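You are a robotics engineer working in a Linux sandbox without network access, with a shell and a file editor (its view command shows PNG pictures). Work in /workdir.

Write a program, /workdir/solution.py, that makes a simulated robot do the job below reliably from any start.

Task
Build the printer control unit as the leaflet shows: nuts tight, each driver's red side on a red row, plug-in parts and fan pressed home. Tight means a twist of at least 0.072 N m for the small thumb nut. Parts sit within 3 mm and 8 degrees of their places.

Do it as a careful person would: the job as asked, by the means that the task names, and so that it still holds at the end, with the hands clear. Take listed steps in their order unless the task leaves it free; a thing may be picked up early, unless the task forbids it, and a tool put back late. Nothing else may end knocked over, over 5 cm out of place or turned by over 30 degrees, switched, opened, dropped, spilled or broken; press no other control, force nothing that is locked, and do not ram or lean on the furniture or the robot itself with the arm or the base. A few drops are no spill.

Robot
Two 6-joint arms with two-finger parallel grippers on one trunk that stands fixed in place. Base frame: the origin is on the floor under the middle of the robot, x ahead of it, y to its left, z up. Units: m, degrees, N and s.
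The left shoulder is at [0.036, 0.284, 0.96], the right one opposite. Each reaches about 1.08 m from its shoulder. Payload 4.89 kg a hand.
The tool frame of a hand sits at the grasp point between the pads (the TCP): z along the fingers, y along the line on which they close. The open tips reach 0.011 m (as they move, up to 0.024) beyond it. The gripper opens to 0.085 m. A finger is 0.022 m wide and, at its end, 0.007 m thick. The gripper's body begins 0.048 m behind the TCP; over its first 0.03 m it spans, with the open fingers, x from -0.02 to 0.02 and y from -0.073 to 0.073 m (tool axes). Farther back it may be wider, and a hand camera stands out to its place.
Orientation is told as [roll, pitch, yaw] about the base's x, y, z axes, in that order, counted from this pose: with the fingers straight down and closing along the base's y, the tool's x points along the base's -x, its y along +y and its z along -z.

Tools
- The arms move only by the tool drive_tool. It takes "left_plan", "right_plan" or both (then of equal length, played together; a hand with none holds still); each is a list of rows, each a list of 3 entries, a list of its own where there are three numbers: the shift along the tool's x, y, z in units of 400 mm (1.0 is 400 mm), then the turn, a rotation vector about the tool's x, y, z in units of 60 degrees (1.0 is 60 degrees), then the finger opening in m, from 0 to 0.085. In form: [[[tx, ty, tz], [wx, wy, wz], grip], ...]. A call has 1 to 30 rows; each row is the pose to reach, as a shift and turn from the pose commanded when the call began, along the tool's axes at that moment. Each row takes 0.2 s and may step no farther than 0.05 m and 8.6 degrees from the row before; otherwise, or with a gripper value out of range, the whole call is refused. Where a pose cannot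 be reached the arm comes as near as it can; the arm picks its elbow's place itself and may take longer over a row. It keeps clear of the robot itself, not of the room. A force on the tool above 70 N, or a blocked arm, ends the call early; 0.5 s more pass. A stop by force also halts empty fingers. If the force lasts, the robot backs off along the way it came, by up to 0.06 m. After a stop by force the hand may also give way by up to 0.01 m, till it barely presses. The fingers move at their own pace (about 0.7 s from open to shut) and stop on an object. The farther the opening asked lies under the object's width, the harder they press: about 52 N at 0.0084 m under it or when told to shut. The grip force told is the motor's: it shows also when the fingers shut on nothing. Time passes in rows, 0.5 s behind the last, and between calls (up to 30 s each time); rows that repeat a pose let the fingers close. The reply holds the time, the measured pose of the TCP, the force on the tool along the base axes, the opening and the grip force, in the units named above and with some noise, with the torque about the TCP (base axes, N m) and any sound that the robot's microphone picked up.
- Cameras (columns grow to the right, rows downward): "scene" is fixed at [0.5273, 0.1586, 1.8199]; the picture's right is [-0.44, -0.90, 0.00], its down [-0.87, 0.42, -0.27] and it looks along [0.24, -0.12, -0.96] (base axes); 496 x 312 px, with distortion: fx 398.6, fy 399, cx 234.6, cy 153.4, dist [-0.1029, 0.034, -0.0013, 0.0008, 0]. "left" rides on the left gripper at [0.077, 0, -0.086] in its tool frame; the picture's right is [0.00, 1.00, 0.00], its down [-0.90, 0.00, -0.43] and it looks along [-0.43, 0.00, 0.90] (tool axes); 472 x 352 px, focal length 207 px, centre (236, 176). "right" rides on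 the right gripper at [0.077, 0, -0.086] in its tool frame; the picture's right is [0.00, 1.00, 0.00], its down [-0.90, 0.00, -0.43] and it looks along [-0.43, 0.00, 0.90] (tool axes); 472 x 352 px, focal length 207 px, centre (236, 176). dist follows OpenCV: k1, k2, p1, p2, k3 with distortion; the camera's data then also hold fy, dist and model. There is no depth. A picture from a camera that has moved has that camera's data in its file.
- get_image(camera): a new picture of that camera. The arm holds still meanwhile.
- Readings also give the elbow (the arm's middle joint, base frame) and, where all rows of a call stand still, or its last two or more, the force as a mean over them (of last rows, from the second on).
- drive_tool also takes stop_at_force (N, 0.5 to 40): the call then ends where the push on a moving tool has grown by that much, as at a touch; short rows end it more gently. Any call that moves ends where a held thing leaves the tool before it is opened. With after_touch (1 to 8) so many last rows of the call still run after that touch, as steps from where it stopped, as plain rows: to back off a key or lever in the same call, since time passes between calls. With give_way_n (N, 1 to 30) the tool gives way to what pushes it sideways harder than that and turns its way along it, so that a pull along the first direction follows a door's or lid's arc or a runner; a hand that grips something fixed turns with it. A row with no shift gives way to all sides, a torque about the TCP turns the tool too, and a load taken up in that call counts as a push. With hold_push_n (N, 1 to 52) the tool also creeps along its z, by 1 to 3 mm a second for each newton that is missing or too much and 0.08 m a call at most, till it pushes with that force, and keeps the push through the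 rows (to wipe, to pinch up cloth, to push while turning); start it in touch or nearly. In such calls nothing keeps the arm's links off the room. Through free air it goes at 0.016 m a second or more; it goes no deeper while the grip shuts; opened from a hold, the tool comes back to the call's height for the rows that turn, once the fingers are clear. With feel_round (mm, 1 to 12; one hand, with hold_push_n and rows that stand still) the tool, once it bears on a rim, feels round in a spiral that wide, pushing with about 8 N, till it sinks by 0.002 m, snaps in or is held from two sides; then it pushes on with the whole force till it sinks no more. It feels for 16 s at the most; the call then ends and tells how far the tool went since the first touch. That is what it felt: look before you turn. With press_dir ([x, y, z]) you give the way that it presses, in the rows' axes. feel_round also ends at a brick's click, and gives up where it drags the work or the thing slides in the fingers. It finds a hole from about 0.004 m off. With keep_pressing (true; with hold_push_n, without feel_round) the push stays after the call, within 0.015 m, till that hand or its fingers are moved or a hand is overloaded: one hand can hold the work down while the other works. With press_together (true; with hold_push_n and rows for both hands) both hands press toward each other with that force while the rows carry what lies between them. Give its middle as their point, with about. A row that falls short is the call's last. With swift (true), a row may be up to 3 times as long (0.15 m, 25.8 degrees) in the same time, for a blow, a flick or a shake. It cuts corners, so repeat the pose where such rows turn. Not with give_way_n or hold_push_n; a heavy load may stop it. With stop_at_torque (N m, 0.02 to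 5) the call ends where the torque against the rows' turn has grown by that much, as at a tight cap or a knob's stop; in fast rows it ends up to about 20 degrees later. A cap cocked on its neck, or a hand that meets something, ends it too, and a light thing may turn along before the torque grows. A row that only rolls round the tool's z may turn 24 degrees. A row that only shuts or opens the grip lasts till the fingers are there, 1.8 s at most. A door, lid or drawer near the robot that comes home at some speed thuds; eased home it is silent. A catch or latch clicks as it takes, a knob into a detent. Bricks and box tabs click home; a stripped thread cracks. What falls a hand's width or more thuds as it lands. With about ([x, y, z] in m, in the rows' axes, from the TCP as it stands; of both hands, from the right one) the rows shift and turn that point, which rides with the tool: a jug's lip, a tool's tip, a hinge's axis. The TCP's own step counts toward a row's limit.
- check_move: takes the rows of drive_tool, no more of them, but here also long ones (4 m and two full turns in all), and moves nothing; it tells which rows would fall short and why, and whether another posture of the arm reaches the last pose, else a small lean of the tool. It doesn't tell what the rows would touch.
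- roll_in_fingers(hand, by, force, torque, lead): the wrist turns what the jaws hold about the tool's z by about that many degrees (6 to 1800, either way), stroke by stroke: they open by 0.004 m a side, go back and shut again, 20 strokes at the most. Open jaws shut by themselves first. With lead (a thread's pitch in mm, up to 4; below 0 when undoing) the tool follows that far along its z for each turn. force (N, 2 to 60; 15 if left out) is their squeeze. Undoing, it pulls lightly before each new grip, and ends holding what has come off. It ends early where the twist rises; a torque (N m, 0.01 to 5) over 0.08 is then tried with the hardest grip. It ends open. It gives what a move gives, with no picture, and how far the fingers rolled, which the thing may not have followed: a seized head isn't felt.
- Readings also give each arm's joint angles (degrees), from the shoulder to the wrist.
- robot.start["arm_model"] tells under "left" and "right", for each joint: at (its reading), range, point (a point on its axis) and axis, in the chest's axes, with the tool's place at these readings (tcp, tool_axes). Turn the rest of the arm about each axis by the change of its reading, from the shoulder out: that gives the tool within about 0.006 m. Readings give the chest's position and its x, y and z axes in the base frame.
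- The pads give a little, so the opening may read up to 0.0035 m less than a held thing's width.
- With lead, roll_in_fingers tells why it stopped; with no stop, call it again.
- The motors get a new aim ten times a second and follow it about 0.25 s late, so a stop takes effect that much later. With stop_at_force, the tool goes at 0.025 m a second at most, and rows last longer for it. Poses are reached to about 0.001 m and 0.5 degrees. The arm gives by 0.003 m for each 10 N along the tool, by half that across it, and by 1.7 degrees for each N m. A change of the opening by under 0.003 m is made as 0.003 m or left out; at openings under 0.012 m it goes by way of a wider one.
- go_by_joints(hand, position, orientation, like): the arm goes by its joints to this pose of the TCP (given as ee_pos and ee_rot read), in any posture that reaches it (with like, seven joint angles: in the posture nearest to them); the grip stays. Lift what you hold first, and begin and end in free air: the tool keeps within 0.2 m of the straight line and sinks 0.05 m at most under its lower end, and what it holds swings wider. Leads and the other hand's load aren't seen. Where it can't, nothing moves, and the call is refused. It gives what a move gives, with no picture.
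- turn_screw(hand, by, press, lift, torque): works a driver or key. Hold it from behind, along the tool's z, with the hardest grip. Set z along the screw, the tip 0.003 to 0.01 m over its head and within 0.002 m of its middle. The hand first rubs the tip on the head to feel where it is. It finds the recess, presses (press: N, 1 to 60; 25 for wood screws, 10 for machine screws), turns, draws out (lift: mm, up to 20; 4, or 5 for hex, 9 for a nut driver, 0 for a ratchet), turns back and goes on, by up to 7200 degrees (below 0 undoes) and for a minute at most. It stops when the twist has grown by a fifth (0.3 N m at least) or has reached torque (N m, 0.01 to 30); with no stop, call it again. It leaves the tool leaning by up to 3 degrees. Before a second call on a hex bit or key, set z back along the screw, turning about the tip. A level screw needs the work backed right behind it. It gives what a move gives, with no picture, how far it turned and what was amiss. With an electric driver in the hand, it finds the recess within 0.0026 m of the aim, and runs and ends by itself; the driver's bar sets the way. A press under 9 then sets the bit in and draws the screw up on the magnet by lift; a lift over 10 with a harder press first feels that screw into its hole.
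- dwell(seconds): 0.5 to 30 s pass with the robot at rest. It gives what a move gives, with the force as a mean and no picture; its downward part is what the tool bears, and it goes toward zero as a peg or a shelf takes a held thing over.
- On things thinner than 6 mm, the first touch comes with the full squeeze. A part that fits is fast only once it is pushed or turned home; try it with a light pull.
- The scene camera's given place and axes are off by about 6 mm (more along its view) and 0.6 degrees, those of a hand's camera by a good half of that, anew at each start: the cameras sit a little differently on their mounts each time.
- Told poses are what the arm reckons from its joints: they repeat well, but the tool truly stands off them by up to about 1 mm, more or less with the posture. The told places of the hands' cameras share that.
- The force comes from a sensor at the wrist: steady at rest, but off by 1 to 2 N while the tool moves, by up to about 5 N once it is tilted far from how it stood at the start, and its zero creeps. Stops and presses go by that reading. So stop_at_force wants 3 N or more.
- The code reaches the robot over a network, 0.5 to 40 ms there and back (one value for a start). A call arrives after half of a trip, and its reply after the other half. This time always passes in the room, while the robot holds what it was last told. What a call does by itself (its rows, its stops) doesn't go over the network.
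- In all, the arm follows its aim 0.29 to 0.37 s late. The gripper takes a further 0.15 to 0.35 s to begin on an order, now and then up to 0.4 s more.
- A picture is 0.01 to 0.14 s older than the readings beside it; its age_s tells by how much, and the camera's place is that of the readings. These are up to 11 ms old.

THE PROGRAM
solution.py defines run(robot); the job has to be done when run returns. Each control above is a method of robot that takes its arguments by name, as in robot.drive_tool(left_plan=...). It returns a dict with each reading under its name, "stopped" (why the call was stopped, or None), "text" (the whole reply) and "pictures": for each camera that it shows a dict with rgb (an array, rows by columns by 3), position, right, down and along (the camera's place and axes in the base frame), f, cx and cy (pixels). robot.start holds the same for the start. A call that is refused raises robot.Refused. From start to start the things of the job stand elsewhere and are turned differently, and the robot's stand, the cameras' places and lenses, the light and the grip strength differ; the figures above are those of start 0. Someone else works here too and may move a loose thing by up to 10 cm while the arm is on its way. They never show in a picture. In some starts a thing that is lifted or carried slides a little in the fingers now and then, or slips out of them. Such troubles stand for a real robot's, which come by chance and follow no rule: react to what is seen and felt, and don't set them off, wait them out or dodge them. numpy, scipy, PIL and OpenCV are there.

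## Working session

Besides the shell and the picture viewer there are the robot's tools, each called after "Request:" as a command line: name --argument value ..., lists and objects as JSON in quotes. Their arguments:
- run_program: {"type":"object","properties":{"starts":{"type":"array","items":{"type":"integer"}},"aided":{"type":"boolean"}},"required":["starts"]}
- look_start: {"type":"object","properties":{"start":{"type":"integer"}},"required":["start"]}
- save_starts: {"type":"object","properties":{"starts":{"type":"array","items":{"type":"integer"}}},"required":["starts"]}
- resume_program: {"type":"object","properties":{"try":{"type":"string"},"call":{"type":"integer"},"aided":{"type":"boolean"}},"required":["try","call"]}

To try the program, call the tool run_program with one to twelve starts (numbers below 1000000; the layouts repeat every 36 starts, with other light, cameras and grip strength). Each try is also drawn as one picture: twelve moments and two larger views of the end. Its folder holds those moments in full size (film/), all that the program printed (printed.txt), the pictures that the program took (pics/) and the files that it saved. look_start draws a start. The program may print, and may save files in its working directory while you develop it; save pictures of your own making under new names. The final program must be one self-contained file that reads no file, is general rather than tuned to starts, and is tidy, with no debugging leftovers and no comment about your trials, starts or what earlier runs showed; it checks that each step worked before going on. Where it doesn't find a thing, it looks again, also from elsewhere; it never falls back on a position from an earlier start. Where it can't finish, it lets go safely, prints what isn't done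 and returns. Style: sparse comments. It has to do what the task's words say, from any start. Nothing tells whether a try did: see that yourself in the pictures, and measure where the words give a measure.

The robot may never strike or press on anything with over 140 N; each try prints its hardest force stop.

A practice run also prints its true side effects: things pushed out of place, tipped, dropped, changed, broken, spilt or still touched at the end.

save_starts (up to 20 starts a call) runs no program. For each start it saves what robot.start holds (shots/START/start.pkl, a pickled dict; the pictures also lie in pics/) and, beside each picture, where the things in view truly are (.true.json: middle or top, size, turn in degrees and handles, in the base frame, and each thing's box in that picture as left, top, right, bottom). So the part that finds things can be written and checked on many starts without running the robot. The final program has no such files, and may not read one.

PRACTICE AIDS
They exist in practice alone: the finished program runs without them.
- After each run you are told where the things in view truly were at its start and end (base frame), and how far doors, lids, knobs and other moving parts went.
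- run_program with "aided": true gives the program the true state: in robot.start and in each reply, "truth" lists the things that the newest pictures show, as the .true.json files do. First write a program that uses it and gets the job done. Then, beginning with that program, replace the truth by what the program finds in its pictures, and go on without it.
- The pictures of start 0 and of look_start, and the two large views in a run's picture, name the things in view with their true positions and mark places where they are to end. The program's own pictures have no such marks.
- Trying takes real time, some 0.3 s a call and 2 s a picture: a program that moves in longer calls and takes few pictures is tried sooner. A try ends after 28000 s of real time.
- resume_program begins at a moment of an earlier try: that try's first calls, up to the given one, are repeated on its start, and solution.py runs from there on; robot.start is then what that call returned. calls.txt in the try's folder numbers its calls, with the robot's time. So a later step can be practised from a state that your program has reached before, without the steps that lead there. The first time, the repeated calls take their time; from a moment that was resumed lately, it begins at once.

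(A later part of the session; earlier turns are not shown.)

```bash
cd /workdir; cat dev/p7_grasps.py; cat dev/p3_models.py
```

```text
# ---------------------------------------------------------------- grasps (mm, in the part's frame)

PAD, ROCK = 11, 10
FROM_ABOVE = {  # closing axis, width, and where the fingertips end; held so, a part can be set in
    'standoff': [(X, 12.9, (0, 0, 2)), (X, 12.9, (0, 0, 7.5))], 'nut': [(X, 15.6, (0, 0, 6)), (X, 15.6, (0, 0, 8.5))],
    'board': [(Y, 56, (0, 0, -3)), (X, 17.5, (0, -17, 3))], 'driver': [(X, 9.4, (0, 0, 8))],
    'plug': [(Y, 15.9, (0, 0, 7.5)), (X, 12.1, (0, 0, 7.5))], 'relay': [(Y, 14.8, (0, 0, 10.5)), (X, 16.2, (0, 0, 10.5))],
    'supply': [(axis, width, (0, 44 * j, DECK + 1.5)) for axis, width in ((Y, 12), (X, 40.2)) for j in BOTH],
    'fan': [(Y, 40, (0, 0, 41)), (X, 44, (0, 0, 34))], **dict.fromkeys(FUSES, [(X, 5.2, (0, 0, 7))])}
FROM_SIDE = {  # closing axis, width, way of approach, fingertips; held so, a part's top is free for the other hand
    'standoff': [(Y, 12.9, X, (6, 0, -6))], 'nut': [(Y, 15.6, X, (7, 0, -5))], 'board': [], 'supply': [],
    'driver': [(Y, 20.5, X, (7, 0, -5.5)), (X, 15.25, Y, (0, 9.5, -5.5))],
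    'plug': [(Y, 15.9, X, (5.5, 0, -6)), (X, 12.1, Y, (0, 7.5, -6))],
    'relay': [(X, 16.2, Y, (0, 7, -3)), (Y, 14.8, X, (7.5, 0, -3))],
    'fan': [(Y, 5.5, X, (6, 44.15 * j, 18)) for j in BOTH] + [(X, 44, Y, (0, -22, 18))],
    **dict.fromkeys(FUSES, [(Y, 18.3, unit(X - Z / 16), (2, 0, -6.5)), (X, 3.9, Y, (0, 8.5, -6.5))])}


class Grasp:
    """A tool pose in a part's frame. Its use is 'set', 'pass' to the other hand, or only to 'move' the part."""

    def __init__(self, use, width, closing, approach, tip, lean=0, cost=0.0):
        self.use, self.width, self.cost = use, width, cost + abs(lean) / 30
        shift = PAD * lean / 45
        rise = (PAD - abs(shift)) * abs(np.sin(lean * DEG))
        self.tool = (frame((np.array(tip) - approach * rise) * MM, axes(closing, approach)) @ spin(Y, lean)
                     @ frame(np.array([shift, 0, -fingertip(width)]) * MM))


def turns(kind):
    """The turns about its own axis after which a part's faces lie as before."""
    return [rot(Z * yaw * DEG) for yaw in range(0, 360, 15 if kind in ROUND else 180)]


@functools.lru_cache
def top_grasps(kind):
    leans = (0, -10, 10, -20, 20) if kind in ('supply', 'board', 'standoff') else (0,)
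    return [Grasp('set', width, R @ closing, -Z, tip, lean, 0.4 * rank)
            for rank, (closing, width, tip) in enumerate(FROM_ABOVE[kind]) for R in turns(kind) for lean in leans]


@functools.lru_cache
def side_grasps(kind):
    return [Grasp('pass', width, R @ unit(np.cross(Z, approach)), R @ approach, R @ tip, cost=1)
            for _, width, approach, tip in FROM_SIDE[kind] for R in turns(kind)]


def usual_grasps(thing):
    return top_grasps(thing.kind) + side_grasps(thing.kind) + loose_grasps(thing)


def loose_grasps(thing):
    """Grasps across any pair of upright faces, upright or leaning."""
    shape, down = thing.shape, -thing.pose[2, :3]
    if thing.kind in LANDMARK:
        return []
    if thing.kind == 'fan':
        pinches = [(Y, 5.5, np.array([0, 44.15 * j, 18])) for j in BOTH] + [(X, 44, np.array([0, 0, 38]))]
    else:
        pinches = [(axis, 2 * shape.extent @ axis / MM, shape.centre / MM) for axis in (X, Y, Z)]
    grasps = []
    for (closing, width, middle), R in itertools.product(pinches, turns(thing.kind)):
        if abs(R @ closing @ down) < 0.55 and width < 60:
            closing = R @ closing * (1 if abs(closing[2]) < 1 else np.sign(R[0, 0]) or 1)
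            approach = unit(down - closing * (closing @ down))
            depth = min(((shape.corners / MM - middle) @ down).max() - 0.8, 8)
            grasps += [Grasp('move', width, closing, approach, middle + approach * depth, lean, 3)
                       for lean in (0, -12, 12, -24, 24, -36, 36, -45, 45)]
    return grasps


def awkward_grasps(thing):
    """Grasps from any side and off the middle of the pads, for a part that lies hemmed in."""
    dots, down, grasps = thing.shape.dots / MM, -thing.pose[2, :3], []
    if thing.shape.radius > 0.03:
        return grasps
    square = np.eye(3)[np.abs(down).argmin()]
    depth = max((dots @ down).max() - 0.8, (dots @ down).min() + 4)
    for yaw in range(0, 360, 15):
        closing = rot(down * yaw * DEG) @ unit(square - down * (square @ down))
        along = np.cross(closing, down)
        ends = (dots @ closing).min(), (dots @ closing).max()
        contacts = [dots[np.abs(dots @ closing - end) < 1.5] @ along for end in ends]
        first, last = max(x.min() for x in contacts) + 4 - PAD, min(x.max() for x in contacts) - 4 + PAD
        skew = 0 if thing.kind in ROUND and abs(down[2]) > 0.9 else abs((yaw + 45) % 90 - 45)
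        for offset in np.linspace(first, last, 5) if first < last else ():
            tip = closing * np.mean(ends) + along * offset + down * depth
            cost = 4 + skew / 25 + abs(offset - (first + last) / 2) / 10
            grasps += [Grasp('move', ends[1] - ends[0], closing, down, tip, lean, cost) for lean in (0, -12, 12, -24, 24, -36, 36)]
    return grasps


def bite(shape, tool, width):
    """How many mm the part's faces reach up between the pads."""
    x, y, z = apply(inv(tool), shape.dots).T / MM
    tip = fingertip(width)
    return min(tip - z[(np.abs(x) < PAD - 0.5) & (np.abs(side * y - width / 2) < 1.2)].min(initial=tip) for side in BOTH)


def above(T, mm):
    """The tool pose drawn back along the fingers."""
    return T @ frame(-Z * mm * MM)


# ---------------------------------------------------------------- the things of the job (mm)

BOTH = (-1, 1)
STUDS = [(79 * i, 19 * j) for i in BOTH for j in BOTH]
DECK, BLOCK_TOP, STUD_TOP, STANDOFF_TOP, PCB_TOP, SOCKET_TOP = 36, 44, 56, 12, 1.6, 9.7
SOCKETS = {
    'driver': [(x, 14.5) for x in (-39, -13, 13, 39)], 'red fuse': [(-50, -15)], 'blue fuse': [(-27, -15)],
    'plug': [(27, -17), (51, -17)], 'relay': [(0, -17)]}


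def mark(colour, x, y, sx, sy, z, trust=1.0, sides=4):
    return box(colour, x, y, sx, sy, z - 0.1, z + 0.02, trust=trust, sides=sides)


def supply_solids():
    yield box('case', 0, 0, 215, 115, 0, 31, trust=0.15)
    yield box('deck', 0, 0, 207.5, 109, 31, DECK, trust=0.3)
    yield mark('gold', -60, -45, 40.4, 12.4, DECK)
    for j in BOTH:
        yield box('orange', 0, 44 * j, 40.2, 12, DECK, BLOCK_TOP)
        yield mark('hole', 0, 44 * j, 30.3, 3.2, BLOCK_TOP, 0.3)
    for x, y in STUDS:
        yield rod('steel', x, y, 3.6, DECK, STUD_TOP)


def board_solids():
    top = SOCKET_TOP
    yield box('pcb', 0, 0, 180, 56, 0, PCB_TOP, trust=0.5)
    yield mark('yellow', 0, -26.85, 140.8, 2.5, PCB_TOP)
    for x, y in STUDS:
        yield mark('gold', x, y, 11.5, 11.5, PCB_TOP, sides=28)
    for x, y in SOCKETS['driver']:
        yield box('red', x - 6.35, y, 4.7, 22.5, PCB_TOP, top)
        yield box('black', x + 2.35, y, 12.6, 22.5, PCB_TOP, top - 0.05, trust=0.5)
    for colour in ('red', 'blue'):
        x, y = SOCKETS[colour + ' fuse'][0]
        yield box(colour, x, y, 9.3, 20.9, PCB_TOP, top)
        yield mark('hole', x, y, 1.55, 14.6, top)
    x, y = SOCKETS['relay'][0]
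    yield box('yellow', x, y, 17.5, 15, PCB_TOP, top)
    for i in BOTH:
        yield mark('hole', x + 4 * i, y, 1.5, 6.6, top)
    for x, y in SOCKETS['plug']:
        yield box('green', x, y, 11.3, 15.5, PCB_TOP, top)
        yield mark('hole', x, y, 6.5, 11.1, top)


def driver_solids():
    yield box('blue', 0, 0, 9.4, 14.2, 4.6, 16)
    yield box('pale', 0, 0, 10.2, 20.3, 2.5, 4.5, trust=0.3)
    for i, colour in zip(BOTH, ('red', 'black')):
        yield box(colour, 6.35 * i, 0, 2.55, 20.5, 0, 4.6)
        yield box('pins', 6.35 * i, 0, 0.64, 18.4, -6, 0, trust=0)


def fuse_solids(colour):
    yield box(colour, 0, 0, 3.9, 18.3, 0, 10.2, 0.2)
    yield box(colour, 0, 0, 5.2, 19.2, 10.2, 12.5, 0.2)
    for j in BOTH:
        yield box('steel', 0, 4.65 * j, 0.7, 5.3, -6.3, 0, trust=0.5)


def relay_solids():
    yield box('yellow', 0, 0, 16.2, 14.8, 2, 20.2, 0.3)
    yield box('black', 0, 0, 16.1, 14.6, 0, 2)
    for i in BOTH:
        yield box('steel', 4 * i, 0, 0.8, 6, -7, 0, trust=0.2)


def plug_solids():
    yield box('green', 0, 0, 12.1, 15.9, 0, 13.9, 0.2)
    yield box('green', 0, 0, 5.8, 10.8, -7.1, 0)
    for j in BOTH:
        yield box('dull', 0, 3.8 * j, 12.2, 3.9, 2.9, 7.8, trust=0.6)
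        yield mark('pale', 0, 3.75 * j, 5.7, 5.7, 13.9, 0.5, 28)


def fan_solids():
    yield box('orange', 0, 0, 44, 93.8, 35.9, 40.1)
    yield box('black', 0, 0, 40, 40, 40.1, 50, trust=0.5)
    for j in BOTH:
        yield box('orange', 0, 44.15 * j, 44, 5.5, 0, 35.9)
        yield box('orange', 0, 44 * j, 30, 2.7, -6.9, 0)


def caddy_solids():
    yield box('case', 0, 0, 186, 88, 0, 5, trust=0)
    for x in (-66, -22, 22, 66):
        yield box('case', x, 26, 21.5, 26.5, 5, 12, trust=0)
        yield from (mark('hole', x + 6.35 * i, 26, 2.6, 19.5, 12) for i in BOTH)
    for x, sx, sy in ((-80, 13, 26), (-40, 13, 26), (0, 20.5, 20), (40, 15.5, 21), (80, 15.5, 21)):
        yield box('case', x, -26, sx, sy, 5, 12, trust=0)
    yield from (mark('hole', x, -26, 2.6, 15.5, 12) for x in (-80, -40))
    yield from (mark('hole', x, -26, 2.6, 7.5, 12) for x in (-4, 4))
    yield from (mark('hole', x, -26, 8, 12, 12) for x in (40, 80))


SHAPES = {kind: Shape(solids) for kind, solids in {
    'supply': supply_solids(), 'board': board_solids(), 'caddy': caddy_solids(), 'fan': fan_solids(),
    'driver': driver_solids(), 'relay': relay_solids(), 'plug': plug_solids(),
    'rest': [box('table', 0, 0, 122, 50, -12, 0, trust=0)], 'red fuse': fuse_solids('red'), 'blue fuse': fuse_solids('blue'),
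    'standoff': [rod('white', 0, 0, 12.9, 0, 12)] + [mark('hole', 0, 0, 4.8, 4.8, z, sides=28) for z in (0.08, 12)],
    'large nut': [rod('brass', 0, 0, 23, 4, 12), rod('brass', 0, 0, 14, 0, 4), mark('hole', 0, 0, 6, 6, 12, sides=28)],
    'nut': [rod('brass', 0, 0, 15.5, 4.3, 12), rod('brass', 0, 0, 10, 0, 4.3)]
    + [mark('hole', 0, 0, 4.6, 4.6, z, sides=28) for z in (0.08, 12)]}.items()}

SUSPECTS = {  # the loose things that a patch of colour may belong to
    'orange': ('fan',), 'blue': ('driver', 'blue fuse'), 'green': ('plug',), 'red': ('red fuse', 'driver'),
    'warm': ('relay', 'nut', 'large nut', 'driver'), 'bright': ('standoff',)}
RESTS = {  # the directions in a thing that can point up when it lies still, the likeliest first
    'supply': [Z], 'board': [Z], 'fan': [X, Y, Z, -Z], 'relay': [Y, X, -Z, Z], 'plug': [X, Y, -Z, Z],
    'driver': [unit(side - Z / 4) for side in (X, -X, Y, -Y)] + [unit(side + Z / 6) for side in (X, -X)] + [Z, -Z],
    'red fuse': [unit(X + Z / 20), Z], 'blue fuse': [unit(X + Z / 20), Z],
    'standoff': [Z, X], 'nut': [Z, -Z, X], 'large nut': [Z]}
ROUND, FUSES, FIXTURES = ('standoff', 'nut', 'large nut'), ('red fuse', 'blue fuse'), ('supply', 'caddy', 'rest', 'other')
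STANDING = ROUND + ('board', 'fan')

CAMERA = frame([0.077, 0, -0.0863], axes(unit(np.array([-0.903, 0, -0.43])), unit(np.array([-0.43, 0, 0.903]))))


def fingertip(opening):
    """How far the fingertips lie beyond the TCP, in mm."""
    return np.sqrt(57.15 ** 2 - (opening / 2 - 6) ** 2) - 32.85


@functools.lru_cache(maxsize=200)
def gripper(opening):
    """The hand in its tool frame: rubber, plate and backing of each finger, the links, the body, the camera."""
    g, tip, solids = opening / 2, fingertip(opening) - 0.4, []
    reach = np.linspace(g + 30, 63 + g / 4, 3)
    for j in BOTH:
        solids += [box('black', 0, j * (g + 0.65), 22, 1.3, tip - 37.5, tip),
                   box('steel', 0, j * (g + 3.9), 22, 5.2, tip - 37.5, tip),
                   box('black', 0, j * (g + 9.65), 15, 6.3, tip - 37.5, tip - 6.8, trust=0.4),
                   box('black', 0, j * (g + 9), 28, 20, tip - 48, tip - 37.5, trust=0)]
        inner = np.linspace(g - 1, min(g, 14) + 5, 3)
        solids += [box('black', 0, j * (a + b) / 2, 39, b - a, tip - 62 - 19 * k, tip - 42 - 19 * k, trust=0)
                   for k, (a, b) in enumerate(zip(inner, reach))]
    return Shape(solids + [box('black', 0, 0, 44, 72, -80, -48, trust=0), box('black', 0, 0, 44, 130, -100, -75, trust=0),
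                           rod('black', 0, 0, 84, -290, -80, trust=0), box('black', 66, 0, 56, 32, -125, -91, trust=0)])
```

```bash
cd /workdir; sed -n 1,300p dev/p8_job.py
```

```text
# ---------------------------------------------------------------- moving about

class Workcell:
    """Both arms, and what they know of the table."""

    def __init__(self, robot):
        readings = dict(robot.start)
        self.arms = [Arm(robot, hand, readings) for hand in HANDS]
        self.scene, self.sweeps = Scene(), 0

    def other(self, arm):
        return self.arms[arm is self.arms[0]]

    def room(self, arm, T, opening):
        """Free mm round the hand and what it holds, the table included."""
        solids = [(gripper(round(opening)), T)] + ([(arm.held.shape, T @ arm.hold)] if arm.held else [])
        return min(min(self.scene.room(*solid), self.scene.height(*solid)) for solid in solids)

    def route(self, arm, T, opening):
        """Poses that lead up, across and down to T, clear of everything known."""
        scene, start, hand = self.scene, arm.pose, gripper(round(opening))
        first, last = joints(arm.hand, start), joints(arm.hand, T)
        count = int(max(gap(start, T)[0] / 35, np.abs(last - first).max() / 12)) + 1
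        stations = [frame(start[:3, 3] * (1 - t) + T[:3, 3] * t, tool_pose(arm.hand, first * (1 - t) + last * t))
                    for t in np.linspace(0, 1, count + 1)]
        ceiling = 35 if arm.held or count < 3 else 100
        lifts = []
        for S in stations:
            S[0, 3] -= max(apply(S, hand.corners)[:, 0].max() + 0.016 - scene.back, 0) * (count > 2)
            lift = max(ceiling - scene.height(hand, S), 0)
            while lift < 150 and self.room(arm, shifted(S, Z * lift * MM), opening) < (15 if count > 2 else 5):
                lift += 10
            lifts.append(lift)
        for k, S in enumerate(stations):
            S[2, 3] += max(lifts[max(k - 1, 0):k + 2]) * MM
            while joints(arm.hand, S)[2] < JOINT_LOW[2]:
                S[:2, 3] += unit(SHOULDER * MIRROR[arm.hand] - S[:3, 3])[:2] * 3 * MM
        path, step = [start], 25 if arm.held else 40
        for S in stations[:1] * 2 + stations[1:] + stations[-1:] + [T]:
            path += straight(path[-1], S, step)
        return path[1:]

    def travel(self, arm, T, opening=None, alone=True):
        if alone:
            self.park(self.other(arm))
        widest = arm.width if opening is None else max(arm.width, opening)
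        stopped = arm.follow(self.route(arm, T, np.clip(widest, 0, 85)) + [T], opening)
        if stopped or gap(arm.pose, T)[0] > 5:
            raise Setback(f'the {arm.hand} arm did not arrive: {stopped}')

    def park(self, arm):
        place = np.array([0.6, 0.44, self.scene.table + 0.2]) * MIRROR[arm.hand]
        if np.linalg.norm(arm.pose[:3, 3] - place) > 0.02:
            self.travel(arm, downward(place), alone=False)

    def vantage(self, point, arms=None, unlike=()):
        """An arm and a pose for a close look at a point, from another side than the given views."""
        options = []
        for arm, yaw, lean, distance in itertools.product(arms or self.arms, range(0, 360, 30), (0, 15, 30), (55, 80, 110)):
            outward = unit((point - SHOULDER * MIRROR[arm.hand]) * (1, 1, 0))
            T = above(frame(point, rot(np.cross(outward, Z) * lean * DEG) @ rot(Z * yaw * DEG) @ DOWN), distance)
            sight = unit(apply(T, CAMERA[:3, 3]) - point)
            if not arm.held and arm.leeway(T, shifted(T, Z * 0.04)) > 0:
                cost = np.abs(joints(arm.hand, T) - joints(arm.hand, arm.pose)).max() / 150 + distance / 40
                cost += 3 * ramp(sight[2], 0.9, 1) + 3 * ramp(sight[2], 0.7, 0.4)
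                cost += sum(3 * ramp(sight @ unit(view.pose[:3, 3] - point), 0.8, 1) for view in unlike)
                options.append((cost, arm, T))
        for _, arm, T in sorted(options, key=lambda option: option[0]):
            if self.room(arm, T, 85) > 10 and not self.scene.hidden(T @ arm.mount, point):
                return arm, T
        raise Setback('found no place to look from')

    def sweep(self):
        """Pictures of the whole table, each arm taking its own half, and each time from other places."""
        views, aside = [], np.array([(0, 0, 0), (-0.02, 0.05, 0.01), (-0.04, -0.04, 0.02)][self.sweeps % 3])
        self.sweeps += 1
        for arm in self.arms:
            for x, pitch, ys in ((0.73, 0, (0.09, 0.29, 0.49)), (0.87, -10, (0.49, 0.29, 0.09))):
                for y in ys:
                    if arm.line(downward((aside + (x, y, 0.9)) * MIRROR[arm.hand], 0, pitch), 85, rest=1):
                        raise Setback('an arm was stopped above the table')
                    views.append(arm.look())
            arm.line(downward(np.array([0.6, 0.44, 0.93]) * MIRROR[arm.hand]))
        return views

    def survey(self):
        """Finds everything on the table anew, but for what is built already."""
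        scene, first = self.scene, self.scene.sides is None
        for arm in self.arms if not first else ():
            self.park(arm)
        views = self.sweep()
        for arm in self.arms if first else ():
            arm.mount = find_mount([view for view in views if view.arm is arm][1])
        T = scene.find_large('supply', 'warm', views, np.arange(0.69, 0.78, 0.02) if first else [scene.table])
        if T is None:
            raise Setback('the supply is not to be seen')
        T = refine(SHAPES['supply'], T, nearest_views(views, T[:3, 3], 5), (3, 3, 5 if first else 0.3, 0.05, 0.05, 1)).pose
        if first:
            scene.things, scene.table = [Thing('supply', T)], T[2, 3]
            scene.things[0].placed = True
            scene.find_bounds(views)
        scene.shift(scene.one('supply'), T)
        scene.things = [thing for thing in scene.things if thing.placed or thing.kind == 'rest']
        if not scene.one('board'):
            T = scene.find_large('board', 'blue', views, scene.table + np.array([12] if first else [0, 12, 30, 50]) * MM)
            if T is None:
                raise Setback('the board is not to be seen')
            scene.things.append(Thing('board', T))
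        if first:
            calibrate(views, scene.things)
            scene.table = scene.one('supply').pose[2, 3]
            scene.things.append(Thing('rest', scene.one('board').pose))
        scene.find_caddy(views)
        scene.take_in(views)
        scene.sides = [extreme(thing.centre[1] for thing in scene.things if thing.kind != 'other') for extreme in (min, max)]

    def look_at(self, point, target=None, unlike=(), wanted=None):
        arm, T = self.vantage(point, unlike=unlike)
        self.travel(arm, T, 85)
        view = arm.look()
        self.scene.review(view, target, wanted)
        return view

    def search(self, kind, near, radius):
        """Looks closely at the table, outward from a point, until one more thing of a kind turns up."""
        scene, views, known = self.scene, [], len(self.scene.loose(kind))
        grid = itertools.product(np.arange(scene.front + 0.02, scene.back - 0.01, 0.035), np.arange(-0.56, 0.6, 0.035))
        points = [near * (1, 1, 0)] + [np.array([x, y, 0]) for x, y in grid]
        points = sorted((point for point in points if np.linalg.norm(point - points[0]) < radius),
                        key=lambda point: np.linalg.norm(point - points[0]))
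        for wanted, point in itertools.product((1, 2), points):
            point = point + Z * (scene.table + 8 * MM)
            while min(thing.distance(point) for thing in scene.things if thing.placed) < 0:
                point = point + Z * 8 * MM
            seen = [view for view in scene.witnesses(views, point) if np.linalg.norm(view.pose[:3, 3] - point) < 0.25]
            if len(seen) < wanted:
                with contextlib.suppress(Setback):
                    views.append(self.look_at(point, None, seen, kind))
                if len(scene.loose(kind)) > known:
                    return


# ---------------------------------------------------------------- taking, passing and putting down

class Handler(Workcell):
    def __init__(self, robot):
        super().__init__(robot)
        self.misses = []

    def grasp_room(self, thing, grasp):
        """How to carry out a grasp here: its cost, the tool's pose and the opening to come in with; or None."""
        scene, shut = self.scene, gripper(round(grasp.width))
        T = thing.pose @ grasp.tool
        floor = 0.8 + (scene.height(*thing.solid) if thing.kind not in LANDMARK else 0)
        deepest = max(max(floor, 0.8) - scene.height(shut, T), 0) / -T[2, 2]
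        for short in (0, 1, 2, 3, 5, 7, 9, 11):
            S = above(T, deepest + short)
            if bite(thing.shape, inv(thing.pose) @ S, grasp.width) < (1.4 if short < 4 or grasp.use == 'move' else 4):
                return None
            if scene.room(shut, S, [thing]) > 0.3:
                break
        else:
            return None
        options = []
        for margin in (14, 9, 6):
            opening = max(round(grasp.width + margin), 13)
            room = min(scene.room(gripper(opening), above(S, back)) for back in (2, 14, 28))
            options.append((0.6 * max(3.5 - room, 0) + (14 - margin) / 10 + short / 3, S, opening, room))
            if room > 3.5:
                break
        best = min(options, key=lambda option: option[0])
        return best[:3] if best[3] > 0.8 else None

    def best_grasp(self, things, uses):
        """The cheapest workable way to take one of the things; uses(arm, thing, grasp, T) tells the cost of what follows."""
        best = (np.inf,)
        for least, grasps in ((0, usual_grasps), (6, awkward_grasps)):
            options = [(self.grasp_cost(arm, thing, grasp), arm, thing, grasp)
                       for thing in things if best[0] > least for grasp in grasps(thing) for arm in self.arms]
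            for cost, arm, thing, grasp in sorted(options, key=lambda option: option[0]):
                if cost >= best[0]:
                    break
                way = self.grasp_room(thing, grasp)
                if way and cost + way[0] < best[0]:
                    extra = uses(arm, thing, grasp, way[1])
                    if extra is not None and self.scene.lodged(thing) and self.brace(self.other(arm), way[1], thing.pose) is None:
                        extra += 10
                    if extra is not None and cost + way[0] + extra < best[0]:
                        best = (cost + way[0] + extra, arm, thing, grasp, *way[1:])
        return best[1:] or None

    def grasp_cost(self, arm, thing, grasp):
        T = thing.pose @ grasp.tool
        if T[2, 2] > -0.6 or arm.leeway(T, above(T, 45)) <= 0:
            return np.inf
        cost = grasp.cost + 2 * (1 + T[2, 2]) + np.abs(joints(arm.hand, T) - joints(arm.hand, arm.pose)).max() / 200
        alike = [np.linalg.norm(miss[:3, 3] - T[:3, 3]) < 10 * MM and abs(miss[:3, 1] @ T[:3, 1]) > 0.95 for miss in self.misses]
        cost += 4 * (grasp.use != 'move' and thing.perched(self.scene))
        return cost + 2.5 * sum(alike) + thing.failures + 4 * ramp(thing.quality, 0.55, 0.3)

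    def pick(self, find, uses):
        """Takes one of the things that find() gives, after a fresh look at it from above the grasp."""
        scene, looks, vanished = self.scene, [], []
        for _ in range(12):
            things = find()
            if not things:
                raise Missing('it is not to be seen')
            unsure = [thing for thing in things if thing.perched(scene) and len(thing.views) < 2 and thing.failures < 2]
            if unsure:
                unsure[0].failures += 1
                self.look_at(unsure[0].centre, unsure[0], scene.recent)
                continue
            plan = self.best_grasp([thing for thing in things if thing.perched(scene)] or things, uses)
            if not plan:
                thing = min(things, key=lambda thing: thing.failures)
                thing.failures += 1
                if thing.failures >= 2 and not self.draw_out(thing) and thing.failures >= 4:
                    raise Setback('there is no way to take hold of it')
                self.look_at(thing.centre, thing, thing.views[:2])
                continue
            arm, thing, grasp, T, opening = plan
            for back, wide in ((35, 85), (35, opening + 20), (50, 85), (50, opening), (70, opening)):
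                if self.room(arm, above(T, back), min(wide, 85)) > 8:
                    break
            blind = (thing.failures >= 2 or any(np.linalg.norm(thing.centre - point) < 12 * MM for point in vanished)
                     or scene.exposure(above(T, back) @ arm.mount, thing) < 0.5)
            distance, angle = gap(arm.pose, T)
            if looks and thing.views[:1] == looks[-1:] and (blind or looks[-1].arm is arm and distance < 90 and angle < 50):
                return self.take(*plan)
            count = len(scene.loose(thing.kind))
            if blind:
                looks.append(self.look_at(thing.centre, thing, looks))
            else:
                self.travel(arm, above(T, back), min(wide, 85))
                looks.append(arm.look())
                scene.review(looks[-1], thing)
            if len(scene.loose(thing.kind)) < count:
                NOTE('gone', thing.kind)
                vanished.append(thing.centre)
                self.search(thing.kind, thing.centre, 0.13)
        raise Setback('it could not be made out well enough')

    def strokes(self, thing):
        """The ways to slide a thing with a fingertip on its top to where it can be gripped: arm, first pose, shift."""
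        scene, hand, dots = self.scene, gripper(0), apply(thing.pose, thing.shape.dots)
        top = dots[dots[:, 2] > dots[:, 2].max() - 1.5 * MM]
        top = top[top[:, 0] <= np.median(top[:, 0])].mean(0)
        poses = [downward(top, yaw, lean) for lean in (0, -12, 12, -24, 24, -36, 36) for yaw in range(0, 360, 15)]
        poses = [T @ frame(np.array([(PAD - 2) * np.sign(T[2, 0].round(3)), 0, -fingertip(0)]) * MM) for T in poses]
        poses = [(arm, T) for T in poses for arm in self.arms
                 if arm.leeway(T, above(T, 30)) > 0 and scene.room(hand, shifted(T, Z * MM), [thing]) > 0.3]
        poses.sort(key=lambda option: -min(scene.room(hand, shifted(option[1], Z * MM), [thing]), 5))
        raised = shifted(thing.pose, Z * 1.5 * MM)
        least = min(scene.room(thing.shape, raised, [thing]), 1) - 1
        for distance, turn in itertools.product((30, 55, 80), sorted(range(-165, 181, 15), key=abs)):
            shift = rot(Z * turn * DEG) @ X * -distance * MM
            steps = np.outer(np.linspace(0, 1, distance // 4)[1:], shift)
            if (top + shift)[0] < scene.front + 0.04 or any(scene.room(thing.shape, shifted(raised, step), [thing]) < least for step in steps):
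                continue
            scene.things.remove(thing)
            grippable = self.best_grasp([Thing(thing.kind, shifted(thing.pose, shift * 0.7))], lambda *_: 0)
            scene.things.append(thing)
            for arm, T in poses if grippable else ():
                if arm.leeway(shifted(T, shift)) > 0 and all(scene.room(hand, shifted(T, step + Z * MM), [thing]) > 0.3 for step in steps):
                    yield arm, T, shift

    def draw_out(self, thing):
        """Slides a small part that the fingers cannot get round to a freer place; tells whether there was a way."""
        arm, T, shift = next(self.strokes(thing) if thing.shape.radius < 0.03 else iter(()), (None,) * 3)
        if not arm:
            return False
        self.travel(arm, above(T, 20), 0)
        self.scene.recent = []
        touched = arm.line(shifted(T, -Z * 3 * MM), step=3, rest=1, stop_at_force=3)
        NOTE('draw out', thing.kind, bool(touched), (arm.pose[:3, 3] - T[:3, 3]) / MM, shift / MM, T[:3, 2])
        if touched and arm.pose[2, 3] < T[2, 3] + 3 * MM:
            arm.line(shifted(arm.pose, shift), step=3, hold_push_n=4, press_dir=(-arm.pose[2, :3]).tolist(), stop_at_force=12)
            thing.pose, thing.views = shifted(thing.pose, (arm.pose[:3, 3] - T[:3, 3]) * (1, 1, 0)), []
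        arm.line(above(arm.pose, 25), step=8)
        return True

    def take(self, arm, thing, grasp, T, opening):
        scene, shut = self.scene, gripper(round(grasp.width))
        self.travel(arm, above(T, 18), opening)
        scene.recent = []
        arm.grip(opening)
        unloaded = arm.steady_force() if scene.on_caddy(thing) else None
        advance = fingertip(grasp.width) - fingertip(opening)
        lowest = thing.kind not in LANDMARK and scene.height(shut, T) < scene.height(*thing.solid) + 1.3
        touched = arm.line(above(T, -(2.2 + advance) * lowest), step=4, rest=1, stop_at_force=4)
        early = -apply(inv(T), arm.pose[:3, 3])[2] / MM
        NOTE('descent', thing.kind, grasp.use, 'lowest', lowest, 'touched', bool(touched), 'early %.1f' % early, arm.force)
        if touched:
            arm.line(above(arm.pose, 0.8 + max(advance, 0)))
        hold = inv(T if touched and lowest and early < 1 else arm.pose) @ thing.pose
        arm.span = grasp.width
        if not touched or early < 2:
            arm.shut()
        NOTE('grip', 'width %.1f of %.1f' % (arm.width, grasp.width))
        if grasp.use == 'move' and arm.gripping and 2.5 < arm.width < grasp.width + 6:
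```

```bash
cd /workdir; sed -n 300,600p dev/p8_job.py
```

```text
        if grasp.use == 'move' and arm.gripping and 2.5 < arm.width < grasp.width + 6:
            arm.span = arm.width
        if not arm.fitting:
            self.misses.append(T)
            arm.grip(opening)
            arm.line(above(T, 30), step=10)
            raise Setback('the fingers did not get hold of it')
        if thing.kind == 'relay' and abs(hold[1, 2]) < 0.3 and (arm.width > 15.5) != (abs(hold[1, 0]) > 0.7):
            NOTE('QUARTER')
            hold, arm.span = hold @ spin(Z, 90), arm.width
        arm.held, arm.hold, arm.shaken = thing, hold, False
        if thing.kind != 'supply':
            scene.things.remove(thing)
            self.lift(arm, unloaded)
        return arm, grasp

    def lift(self, arm, unloaded):
        """Lifts what has just been gripped; leaves it if it sits fast or, judging by the unloaded force, brings more along."""
        start = arm.pose
        if self.scene.lodged(arm.held):
            self.work_loose(arm, unloaded)
        raised = shifted(arm.pose, Z * 9 * MM)
        stuck = arm.follow(straight(arm.pose, raised, 5) + straight(raised, above(raised, 18), 6), stop_at_force=6)
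        stuck = stuck or np.linalg.norm(arm.force) > 7 or unloaded is not None and unloaded[2] - arm.steady_force()[2] > 1.1
        NOTE('lifted', stuck, unloaded, arm.force, arm.width) if unloaded is not None or stuck else 0
        if stuck and arm.gripping:
            self.misses.append(start)
            arm.line(start, step=3, stop_at_force=8)
            self.let_go(arm)
            raise Setback('it is stuck')
        self.check_grip(arm)

    def work_loose(self, arm, unloaded):
        """Rocks the gripped part up out of the caddy while the other hand holds that down."""
        helper, part = self.other(arm), arm.pose @ arm.hold
        T = self.brace(helper, arm.pose, part)
        NOTE('brace', T is not None and T[:3, 3])
        if T is None:
            return
        self.reach_in(helper, above(shifted(T, Z * 12 * MM), 35), 0)
        helper.line(shifted(T, Z * 12 * MM), step=12, stop_at_force=6)
        helper.line(shifted(T, -Z * 4 * MM), step=4, stop_at_force=4)
        helper.follow([helper.pose] * 6, hold_push_n=30, press_dir=(-helper.pose[2, :3]).tolist(), keep_pressing=True)
        for rise in (5, 7, 8, 9, 9, 10, 10):
            path = [arm.pose]
            for lean in (ROCK, -ROCK) * 4 + (0,):
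                path += straight(path[-1], shifted(part @ spin(X, lean), Z * rise * MM) @ inv(arm.hold), 2, 7)
            arm.follow(path[1:], stop_at_force=25)
            NOTE('rocked', rise, arm.force, helper.force, arm.width)
            if np.linalg.norm(arm.steady_force() - unloaded) < 2.5 or helper.force[2] < 10:
                break
        helper.ease_off()
        helper.line(shifted(above(helper.pose, 50), Z * 20 * MM), step=12)

    def brace(self, helper, tool, part):
        """A pose in which a hand's fingertips hold the caddy down while the other, at tool, rocks a part out; or None."""
        scene, caddy, hand = self.scene, self.scene.one('caddy'), gripper(0)
        busy = [Thing('other', shifted(part @ spin(X, ROCK * side), Z * 7 * MM) @ inv(part) @ tool, gripper(20)) for side in BOTH]
        points = np.array(list(itertools.product(range(-65, 66, 13), (-3, 2), [5]))) * MM
        half, pull = caddy.shape.half[0, :2], apply(inv(caddy.pose), part[:3, 3])[:2]
        leverage = np.min([(half + side * points[:, :2]) / np.maximum(half + side * pull, MM) for side in BOTH], (0, 2))
        for point in apply(caddy.pose, points[np.argsort(-leverage)[:np.sum(leverage > 0.35)]]):
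            outward = unit((point - SHOULDER * MIRROR[helper.hand]) * (1, 1, 0))
            for lean, swing, yaw in itertools.product((15, 25, 35), (0, -40, 40, -80, 80, -120, 120), range(0, 360, 45)):
                T = frame(point, rot(np.cross(rot(Z * swing * DEG) @ outward, Z) * lean * DEG) @ rot(Z * yaw * DEG) @ DOWN)
                T = shifted(T, point - apply(T, hand.corners)[apply(T, hand.corners)[:, 2].argmin()])
                apart = min((above(T, 240) - above(other.pose, 240))[1, 3] * MIRROR[helper.hand][1] for other in busy)
                if (apart > 0.16 and helper.leeway(T, above(T, 50)) > 2 and scene.room(hand, shifted(T, Z * 2 * MM)) > 1
                        and min(other.distance(apply(T, hand.dots[::5])).min() for other in busy) > 10 * MM):
                    return T
        return None

    def reach_in(self, arm, T, opening):
        """Brings a hand close to the other one, which stays where it is."""
        busy = self.other(arm)
        self.scene.things.append(Thing('other', busy.pose, gripper(round(busy.span))))
        try:
            self.travel(arm, T, opening, alone=False)
        finally:
            self.scene.things.pop()

    def check_grip(self, arm):
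        if not arm.gripping:
            raise Setback('it slipped from the fingers')
        if not arm.fitting:
            arm.span, arm.shaken = arm.width, True

    def fit_hold(self, arm, view):
        """Fits the held part to a picture: where it was thought to be, and where it may have slid to. Gives both fits."""
        kind, shape, T, others = arm.held.kind, arm.held.shape, view.tool @ arm.hold, self.scene.others(None)
        pivot = frame(apply(view.tool, Z * (fingertip(arm.span) - 4) * MM), view.tool)
        rocks = kind in FUSES and arm.span < 8
        roll, pitch = 6 if rocks else 0.7, 0.3 if kind in ROUND else 3
        fits = [refine(shape, T, [view], (1.5, 0.25, 1, roll, pitch, 0.7), others, pivot, (3, 2, 1.5))]
        slides, spreads = [(3, 0, 0), (-3, 0, 0), (0, 3, 0)], (1.5, 0.25, 1.5, roll, 4, 0.7)
        if arm.shaken or fits[0].quality < 0.2:
            slides = itertools.product((-4, 0, 4), (-3, 0, 3, 6, 9), (-8, 0, 8))
            spreads = (2, 2, 2, max(roll, 3), 4, 3) if arm.shaken else spreads
        elif kind not in FUSES:
            slides += [(0, 0, 8), (0, 0, -8)]
        starts = [frame(np.array([x, 0, z]) * MM) @ spin(Y, pitch) for x, z, pitch in slides]
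        for start in starts + [spin(X, 8), spin(X, -8)] * rocks:
            fit = refine(shape, pivot @ start @ inv(pivot) @ T, [view], spreads, others, pivot, (3, 2, 1.5))
            fits += [fit] * bool(bite(shape, inv(fit.pose) @ view.tool, arm.span) > 1 or arm.shaken)
        for fit in fits:
            fit.hold = inv(view.tool) @ fit.pose
            fit.pixels = view.project(apply(fit.pose, shape.corners))
        return fits[0], max(fits, key=lambda fit: fit.quality + 0.13 * (fit is fits[0]))

    def measure_hold(self, arm, view):
        """Finds how the part sits in the fingers now. A slide has to show against another background too."""
        self.check_grip(arm)
        kind, (near, fit) = arm.held.kind, self.fit_hold(arm, view)
        if fit is not near and not arm.shaken:
            start = arm.pose
            arm.line(above(start, 25), step=12, rest=1)
            unmoved, best = self.fit_hold(arm, arm.look())
            NOTE('  second look', [round(f.quality, 2) for f in (near, fit, unmoved, best)], np.abs(best.pixels - fit.pixels).mean().round(1))
            if best is unmoved or np.abs(best.pixels - fit.pixels).mean() > 1.5:
                fit = max(near, unmoved, key=lambda fit: fit.quality)
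            arm.line(start, step=12)
        NOTE('hold', kind, view.number, 'q', round(near.quality, 2), round(fit.quality, 2), 'moved', ((apply(fit.hold, arm.held.shape.centre) - apply(arm.hold, arm.held.shape.centre)) / MM).round(1), (rotvec(fit.hold @ inv(arm.hold)) / DEG).round(1), 'w %.1f' % arm.width)
        arm.seen = fit.quality > 0.4 and kind not in FUSES
        if fit.quality > 0.15:
            arm.hold = fit.hold
        if arm.shaken and fit.quality < 0.4:
            raise Setback('it has turned in the fingers')
        arm.shaken = False
        if kind == 'driver' and arm.hold[2, 2] < -0.9 and turned_round(view, view.tool @ arm.hold):
            NOTE('FLIP')
            arm.hold = arm.hold @ spin(Z, 180)

    def inspect(self, arm, R):
        """Measures the held part against a bare patch of the table, with the tool turned as given."""
        points, free, far = self.spots(arm.pose[:3, 3])
        centre = apply(arm.hold, arm.held.shape.centre)
        for k, back in itertools.product(np.argsort(far / 100 + 5 * ramp(free, 35, 10))[:60], (45, 75, 105)):
            T = frame(points[k] - R @ (centre + unit(centre - arm.mount[:3, 3]) * back * MM), R)
            if arm.leeway(T) > 0 and self.room(arm, T, arm.span) > 10:
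                self.travel(arm, T)
                return self.measure_hold(arm, arm.look())
        return self.measure_hold(arm, arm.look())

    def let_go(self, arm, margin=10, back=25):
        thing = arm.held
        thing.pose, thing.views = arm.pose @ arm.hold, []
        arm.grip(max(arm.span + margin, 12.5))
        arm.held = None
        if thing not in self.scene.things:
            self.scene.things.append(thing)
        arm.line(above(arm.pose, back), step=8)
        return thing

    def spots(self, near, step=0.02):
        """Places on the table with how much free room they have, in mm, and how far they are from a point."""
        scene = self.scene
        points = np.array(list(itertools.product(np.arange(scene.front + 0.03, scene.back - 0.07, step),
                                                 np.arange(*scene.sides, step), [scene.table + 5 * MM])))
        free = np.min([thing.distance(points) for thing in scene.things], 0)
        return points, free / MM, np.linalg.norm((points - near)[:, :2], axis=1) / MM

    def meeting(self, giver, grasp):
        """A pose of the part, low over the table, where the other hand can take it with this grasp; and its cost."""
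        taker, own = self.other(giver), inv(giver.hold)
        local = axes(unit(own[:3, 2] - grasp.tool[:3, 2]), -unit(own[:3, 2] + grasp.tool[:3, 2]))
        points, free, far = self.spots(giver.pose[:3, 3], 0.04)
        costs = far / 150 + 3 * ramp(free, 50, 0) + 3 * ramp(points[:, 0] - self.scene.front, 0.12, 0.03) + 4 * np.abs(points[:, 1])
        options = [(costs[k] + abs(yaw) / 40 + abs(tip) / 15 + height / 40, k, yaw, tip, height) for k in np.argsort(costs)[:25]
                   for yaw in (0, -20, 20, -40, 40) for tip in (0, -12, 12) for height in (55, 80, 115)]
        facing = axes(-Y * MIRROR[giver.hand], Z)
        for cost, k, yaw, tip, height in sorted(options):
            R = rot(Z * yaw * DEG) @ rot(X * tip * DEG) @ facing @ local.T
            P = frame(points[k] + Z * height * MM - R @ giver.held.shape.centre, R)
            A, B = P @ own, P @ grasp.tool
            if (giver.leeway(A, above(A, 50)) > 2 and taker.leeway(B, above(B, 50)) > 2
                    and self.room(giver, A, giver.span + 12) > 14 and self.room(taker, B, grasp.width + 12) > 14):
                return cost, P
        return None

    def fitted(self, giver, grasp):
        """The other hand's tool pose on the part, drawn back until its fingers clear the giver's; or None."""
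        own = gripper(round(giver.span))
        for tool in (above(grasp.tool, short) for short in (0, 0.7, 1.4, 2.1, 2.8)):
            fingers = [apply(giver.hold @ tool, gripper(round(grasp.width + margin)).dots) for margin in (0, 12)]
            if own.distance(np.concatenate(fingers)).min() > 1.2 * MM and bite(giver.held.shape, tool, grasp.width) > 3.2:
                return tool
        return None

    def hand_over(self, giver, grasps):
        """Passes the part to the other hand, which takes it with one of the grasps."""
        taker, thing = self.other(giver), giver.held
        options = [(self.fitted(giver, grasp), cost + grasp.cost, grasp) for cost, grasp in grasps]
        options = [(cost + gap(tool, grasp.tool)[0], grasp) for tool, cost, grasp in options if tool is not None]
        options = [(self.meeting(giver, grasp), cost, grasp) for cost, grasp in sorted(options, key=lambda option: option[0])[:8]]
        options = [(found[0] + cost, found[1], grasp) for found, cost, grasp in options if found]
        if not options:
            raise Setback('the hands cannot meet')
        _, P, grasp = min(options, key=lambda option: option[0])
        self.travel(giver, P @ inv(giver.hold))
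        self.measure_hold(giver, giver.look())
        tool, opening = self.fitted(giver, grasp), grasp.width + 12
        if tool is None:
            raise Setback('it has slid too far into the fingers to be passed on')
        T = giver.pose @ giver.hold @ tool
        self.reach_in(taker, above(T, 45), opening)
        self.check_grip(giver)
        taker.line(above(T, 16), step=12, rest=1)
        fit = refine(thing.shape, T @ inv(tool), [taker.look()], (1, 1.5, 1, 1, 1, 1),
                     [(gripper(round(giver.span)), giver.pose)], T @ frame(Z * 20 * MM), (3, 2, 1.5))
        NOTE('taker', 'q %.2f' % fit.quality, 'support %.0f' % fit.support, (fit.x[:3] / MM).round(1), (fit.x[3:] / DEG).round(1), 'short %.1f' % gap(tool, grasp.tool)[0])
        if fit.quality > 0.25:
            T = T @ frame(Y * np.clip(fit.x[1], -2.5 * MM, 2.5 * MM))
        touched = taker.line(T, step=4, rest=1, stop_at_force=4)
        off = apply(inv(T), taker.pose[:3, 3]) / MM
        taker.span = grasp.width
        if off[2] > -2:
            if touched or abs(off[1]) > 0.4:
                taker.line(above(T, bool(touched) * (1 - off[2])), rest=1)
            off = apply(inv(T), taker.pose[:3, 3]) / MM
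            taker.shut()
        NOTE('handover', 'touched', bool(touched), off.round(1), 'width %.1f of %.1f' % (taker.width, grasp.width), giver.force, taker.force)
        if not taker.fitting:
            taker.grip(opening)
            taker.line(above(T, 50), step=12)
            raise Setback('the other hand did not get hold of it')
        giver.grip(max(giver.span + 12, 13))
        giver.held, taker.held, taker.hold, taker.shaken = None, thing, frame(off * (-MM, 0, -MM)) @ inv(tool), False
        giver.line(above(giver.pose, 50), step=12)
        self.check_grip(taker)
        return taker

    def resting_place(self, arm, thing, hold, width, pickers=(), keep_out=None, use=None):
        """A tool pose that lays the thing down where one of the pickers can take it well; or None.

        Without pickers the thing goes down just as it is held, wherever there is room.
        """
        scene, shape, kind = self.scene, thing.shape, thing.kind
        points, free, far = self.spots(thing.centre)
        if keep_out:
            free = np.minimum(free, keep_out(points))
        free -= min(shape.radius / MM, 55)
        costs = far / 100 + 6 * ramp(free, 35, 8) + 3 * ramp(points[:, 0] - scene.front - shape.radius, 0.06, 0.01)
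        good = [k for k in np.argsort(costs) if free[k] > 8 and points[k, 0] > scene.front + min(shape.radius, 0.05) + 0.01
                and any(picker.spans(points[k]) for picker in pickers or [arm])][:40]
        level, up = thing.pose[:3, :3], thing.pose[2, :3]
        if pickers:
            rests = [R @ rest for rest in RESTS[kind] for R in turns(kind) if -0.5 < rest[2] and (rest[2] < 0.9 or kind in STANDING)]
            rest = max(rests, key=lambda rest: rest @ up - abs(rest @ inv(hold)[:3, 1]))
            level = level @ Rotation.align_vectors([up], [rest])[0].as_matrix()
        shut, yaws = gripper(round(width)), sorted(range(-150, 181, 30), key=abs)
        for k, yaw in itertools.product(good, yaws):
            R = rot(Z * yaw * DEG) @ level
            P = frame(points[k] - R @ shape.centre, R)
            P[2, 3] -= scene.height(shape, P) * MM
            T = P @ inv(hold)
            T[2, 3] -= min(scene.height(shut, T), 0) * MM
            if (T[2, 2] < -0.55 and arm.leeway(T, above(T, 30)) > 0 and scene.room(gripper(round(width + 12)), T) > 6
                    and scene.room(shape, P) > 8 and (not pickers or self.takeable(Thing(kind, P), pickers, use))):
                return T
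        return None

    def takeable(self, thing, pickers, use):
        """Whether one of the pickers could take the thing with room to spare, by a grasp that use gives a cost for."""
        for grasp, picker in itertools.product(top_grasps(thing.kind) + side_grasps(thing.kind), pickers):
            T = thing.pose @ grasp.tool
            if T[2, 2] < -0.9 and picker.leeway(T, above(T, 45)) > 5 and (not use or use(picker, grasp, grasp.tool) is not None):
                way = self.grasp_room(thing, grasp)
                if way and self.scene.room(gripper(way[2]), way[1], [thing]) > 8:
                    return True
        return False

    def put_down(self, arm, pickers, keep_out=None, use=None):
        arm.held.pose = arm.pose @ arm.hold
        for wanted in (pickers, ()):
            T = self.resting_place(arm, arm.held, arm.hold, arm.span, wanted, keep_out, use)
            if T is not None:
                self.travel(arm, shifted(T, Z * 15 * MM))
                self.check_grip(arm)
                return self.set_free(arm, 20)
        raise Setback('there is no place to put it down')

    def set_free(self, arm, depth):
        """Lowers the held thing until it touches, and lets it go."""
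        if arm.line(shifted(arm.pose, -Z * depth * MM), step=4, rest=1, stop_at_force=4):
            arm.line(shifted(arm.pose, Z * 0.6 * MM))
        return self.let_go(arm)
```

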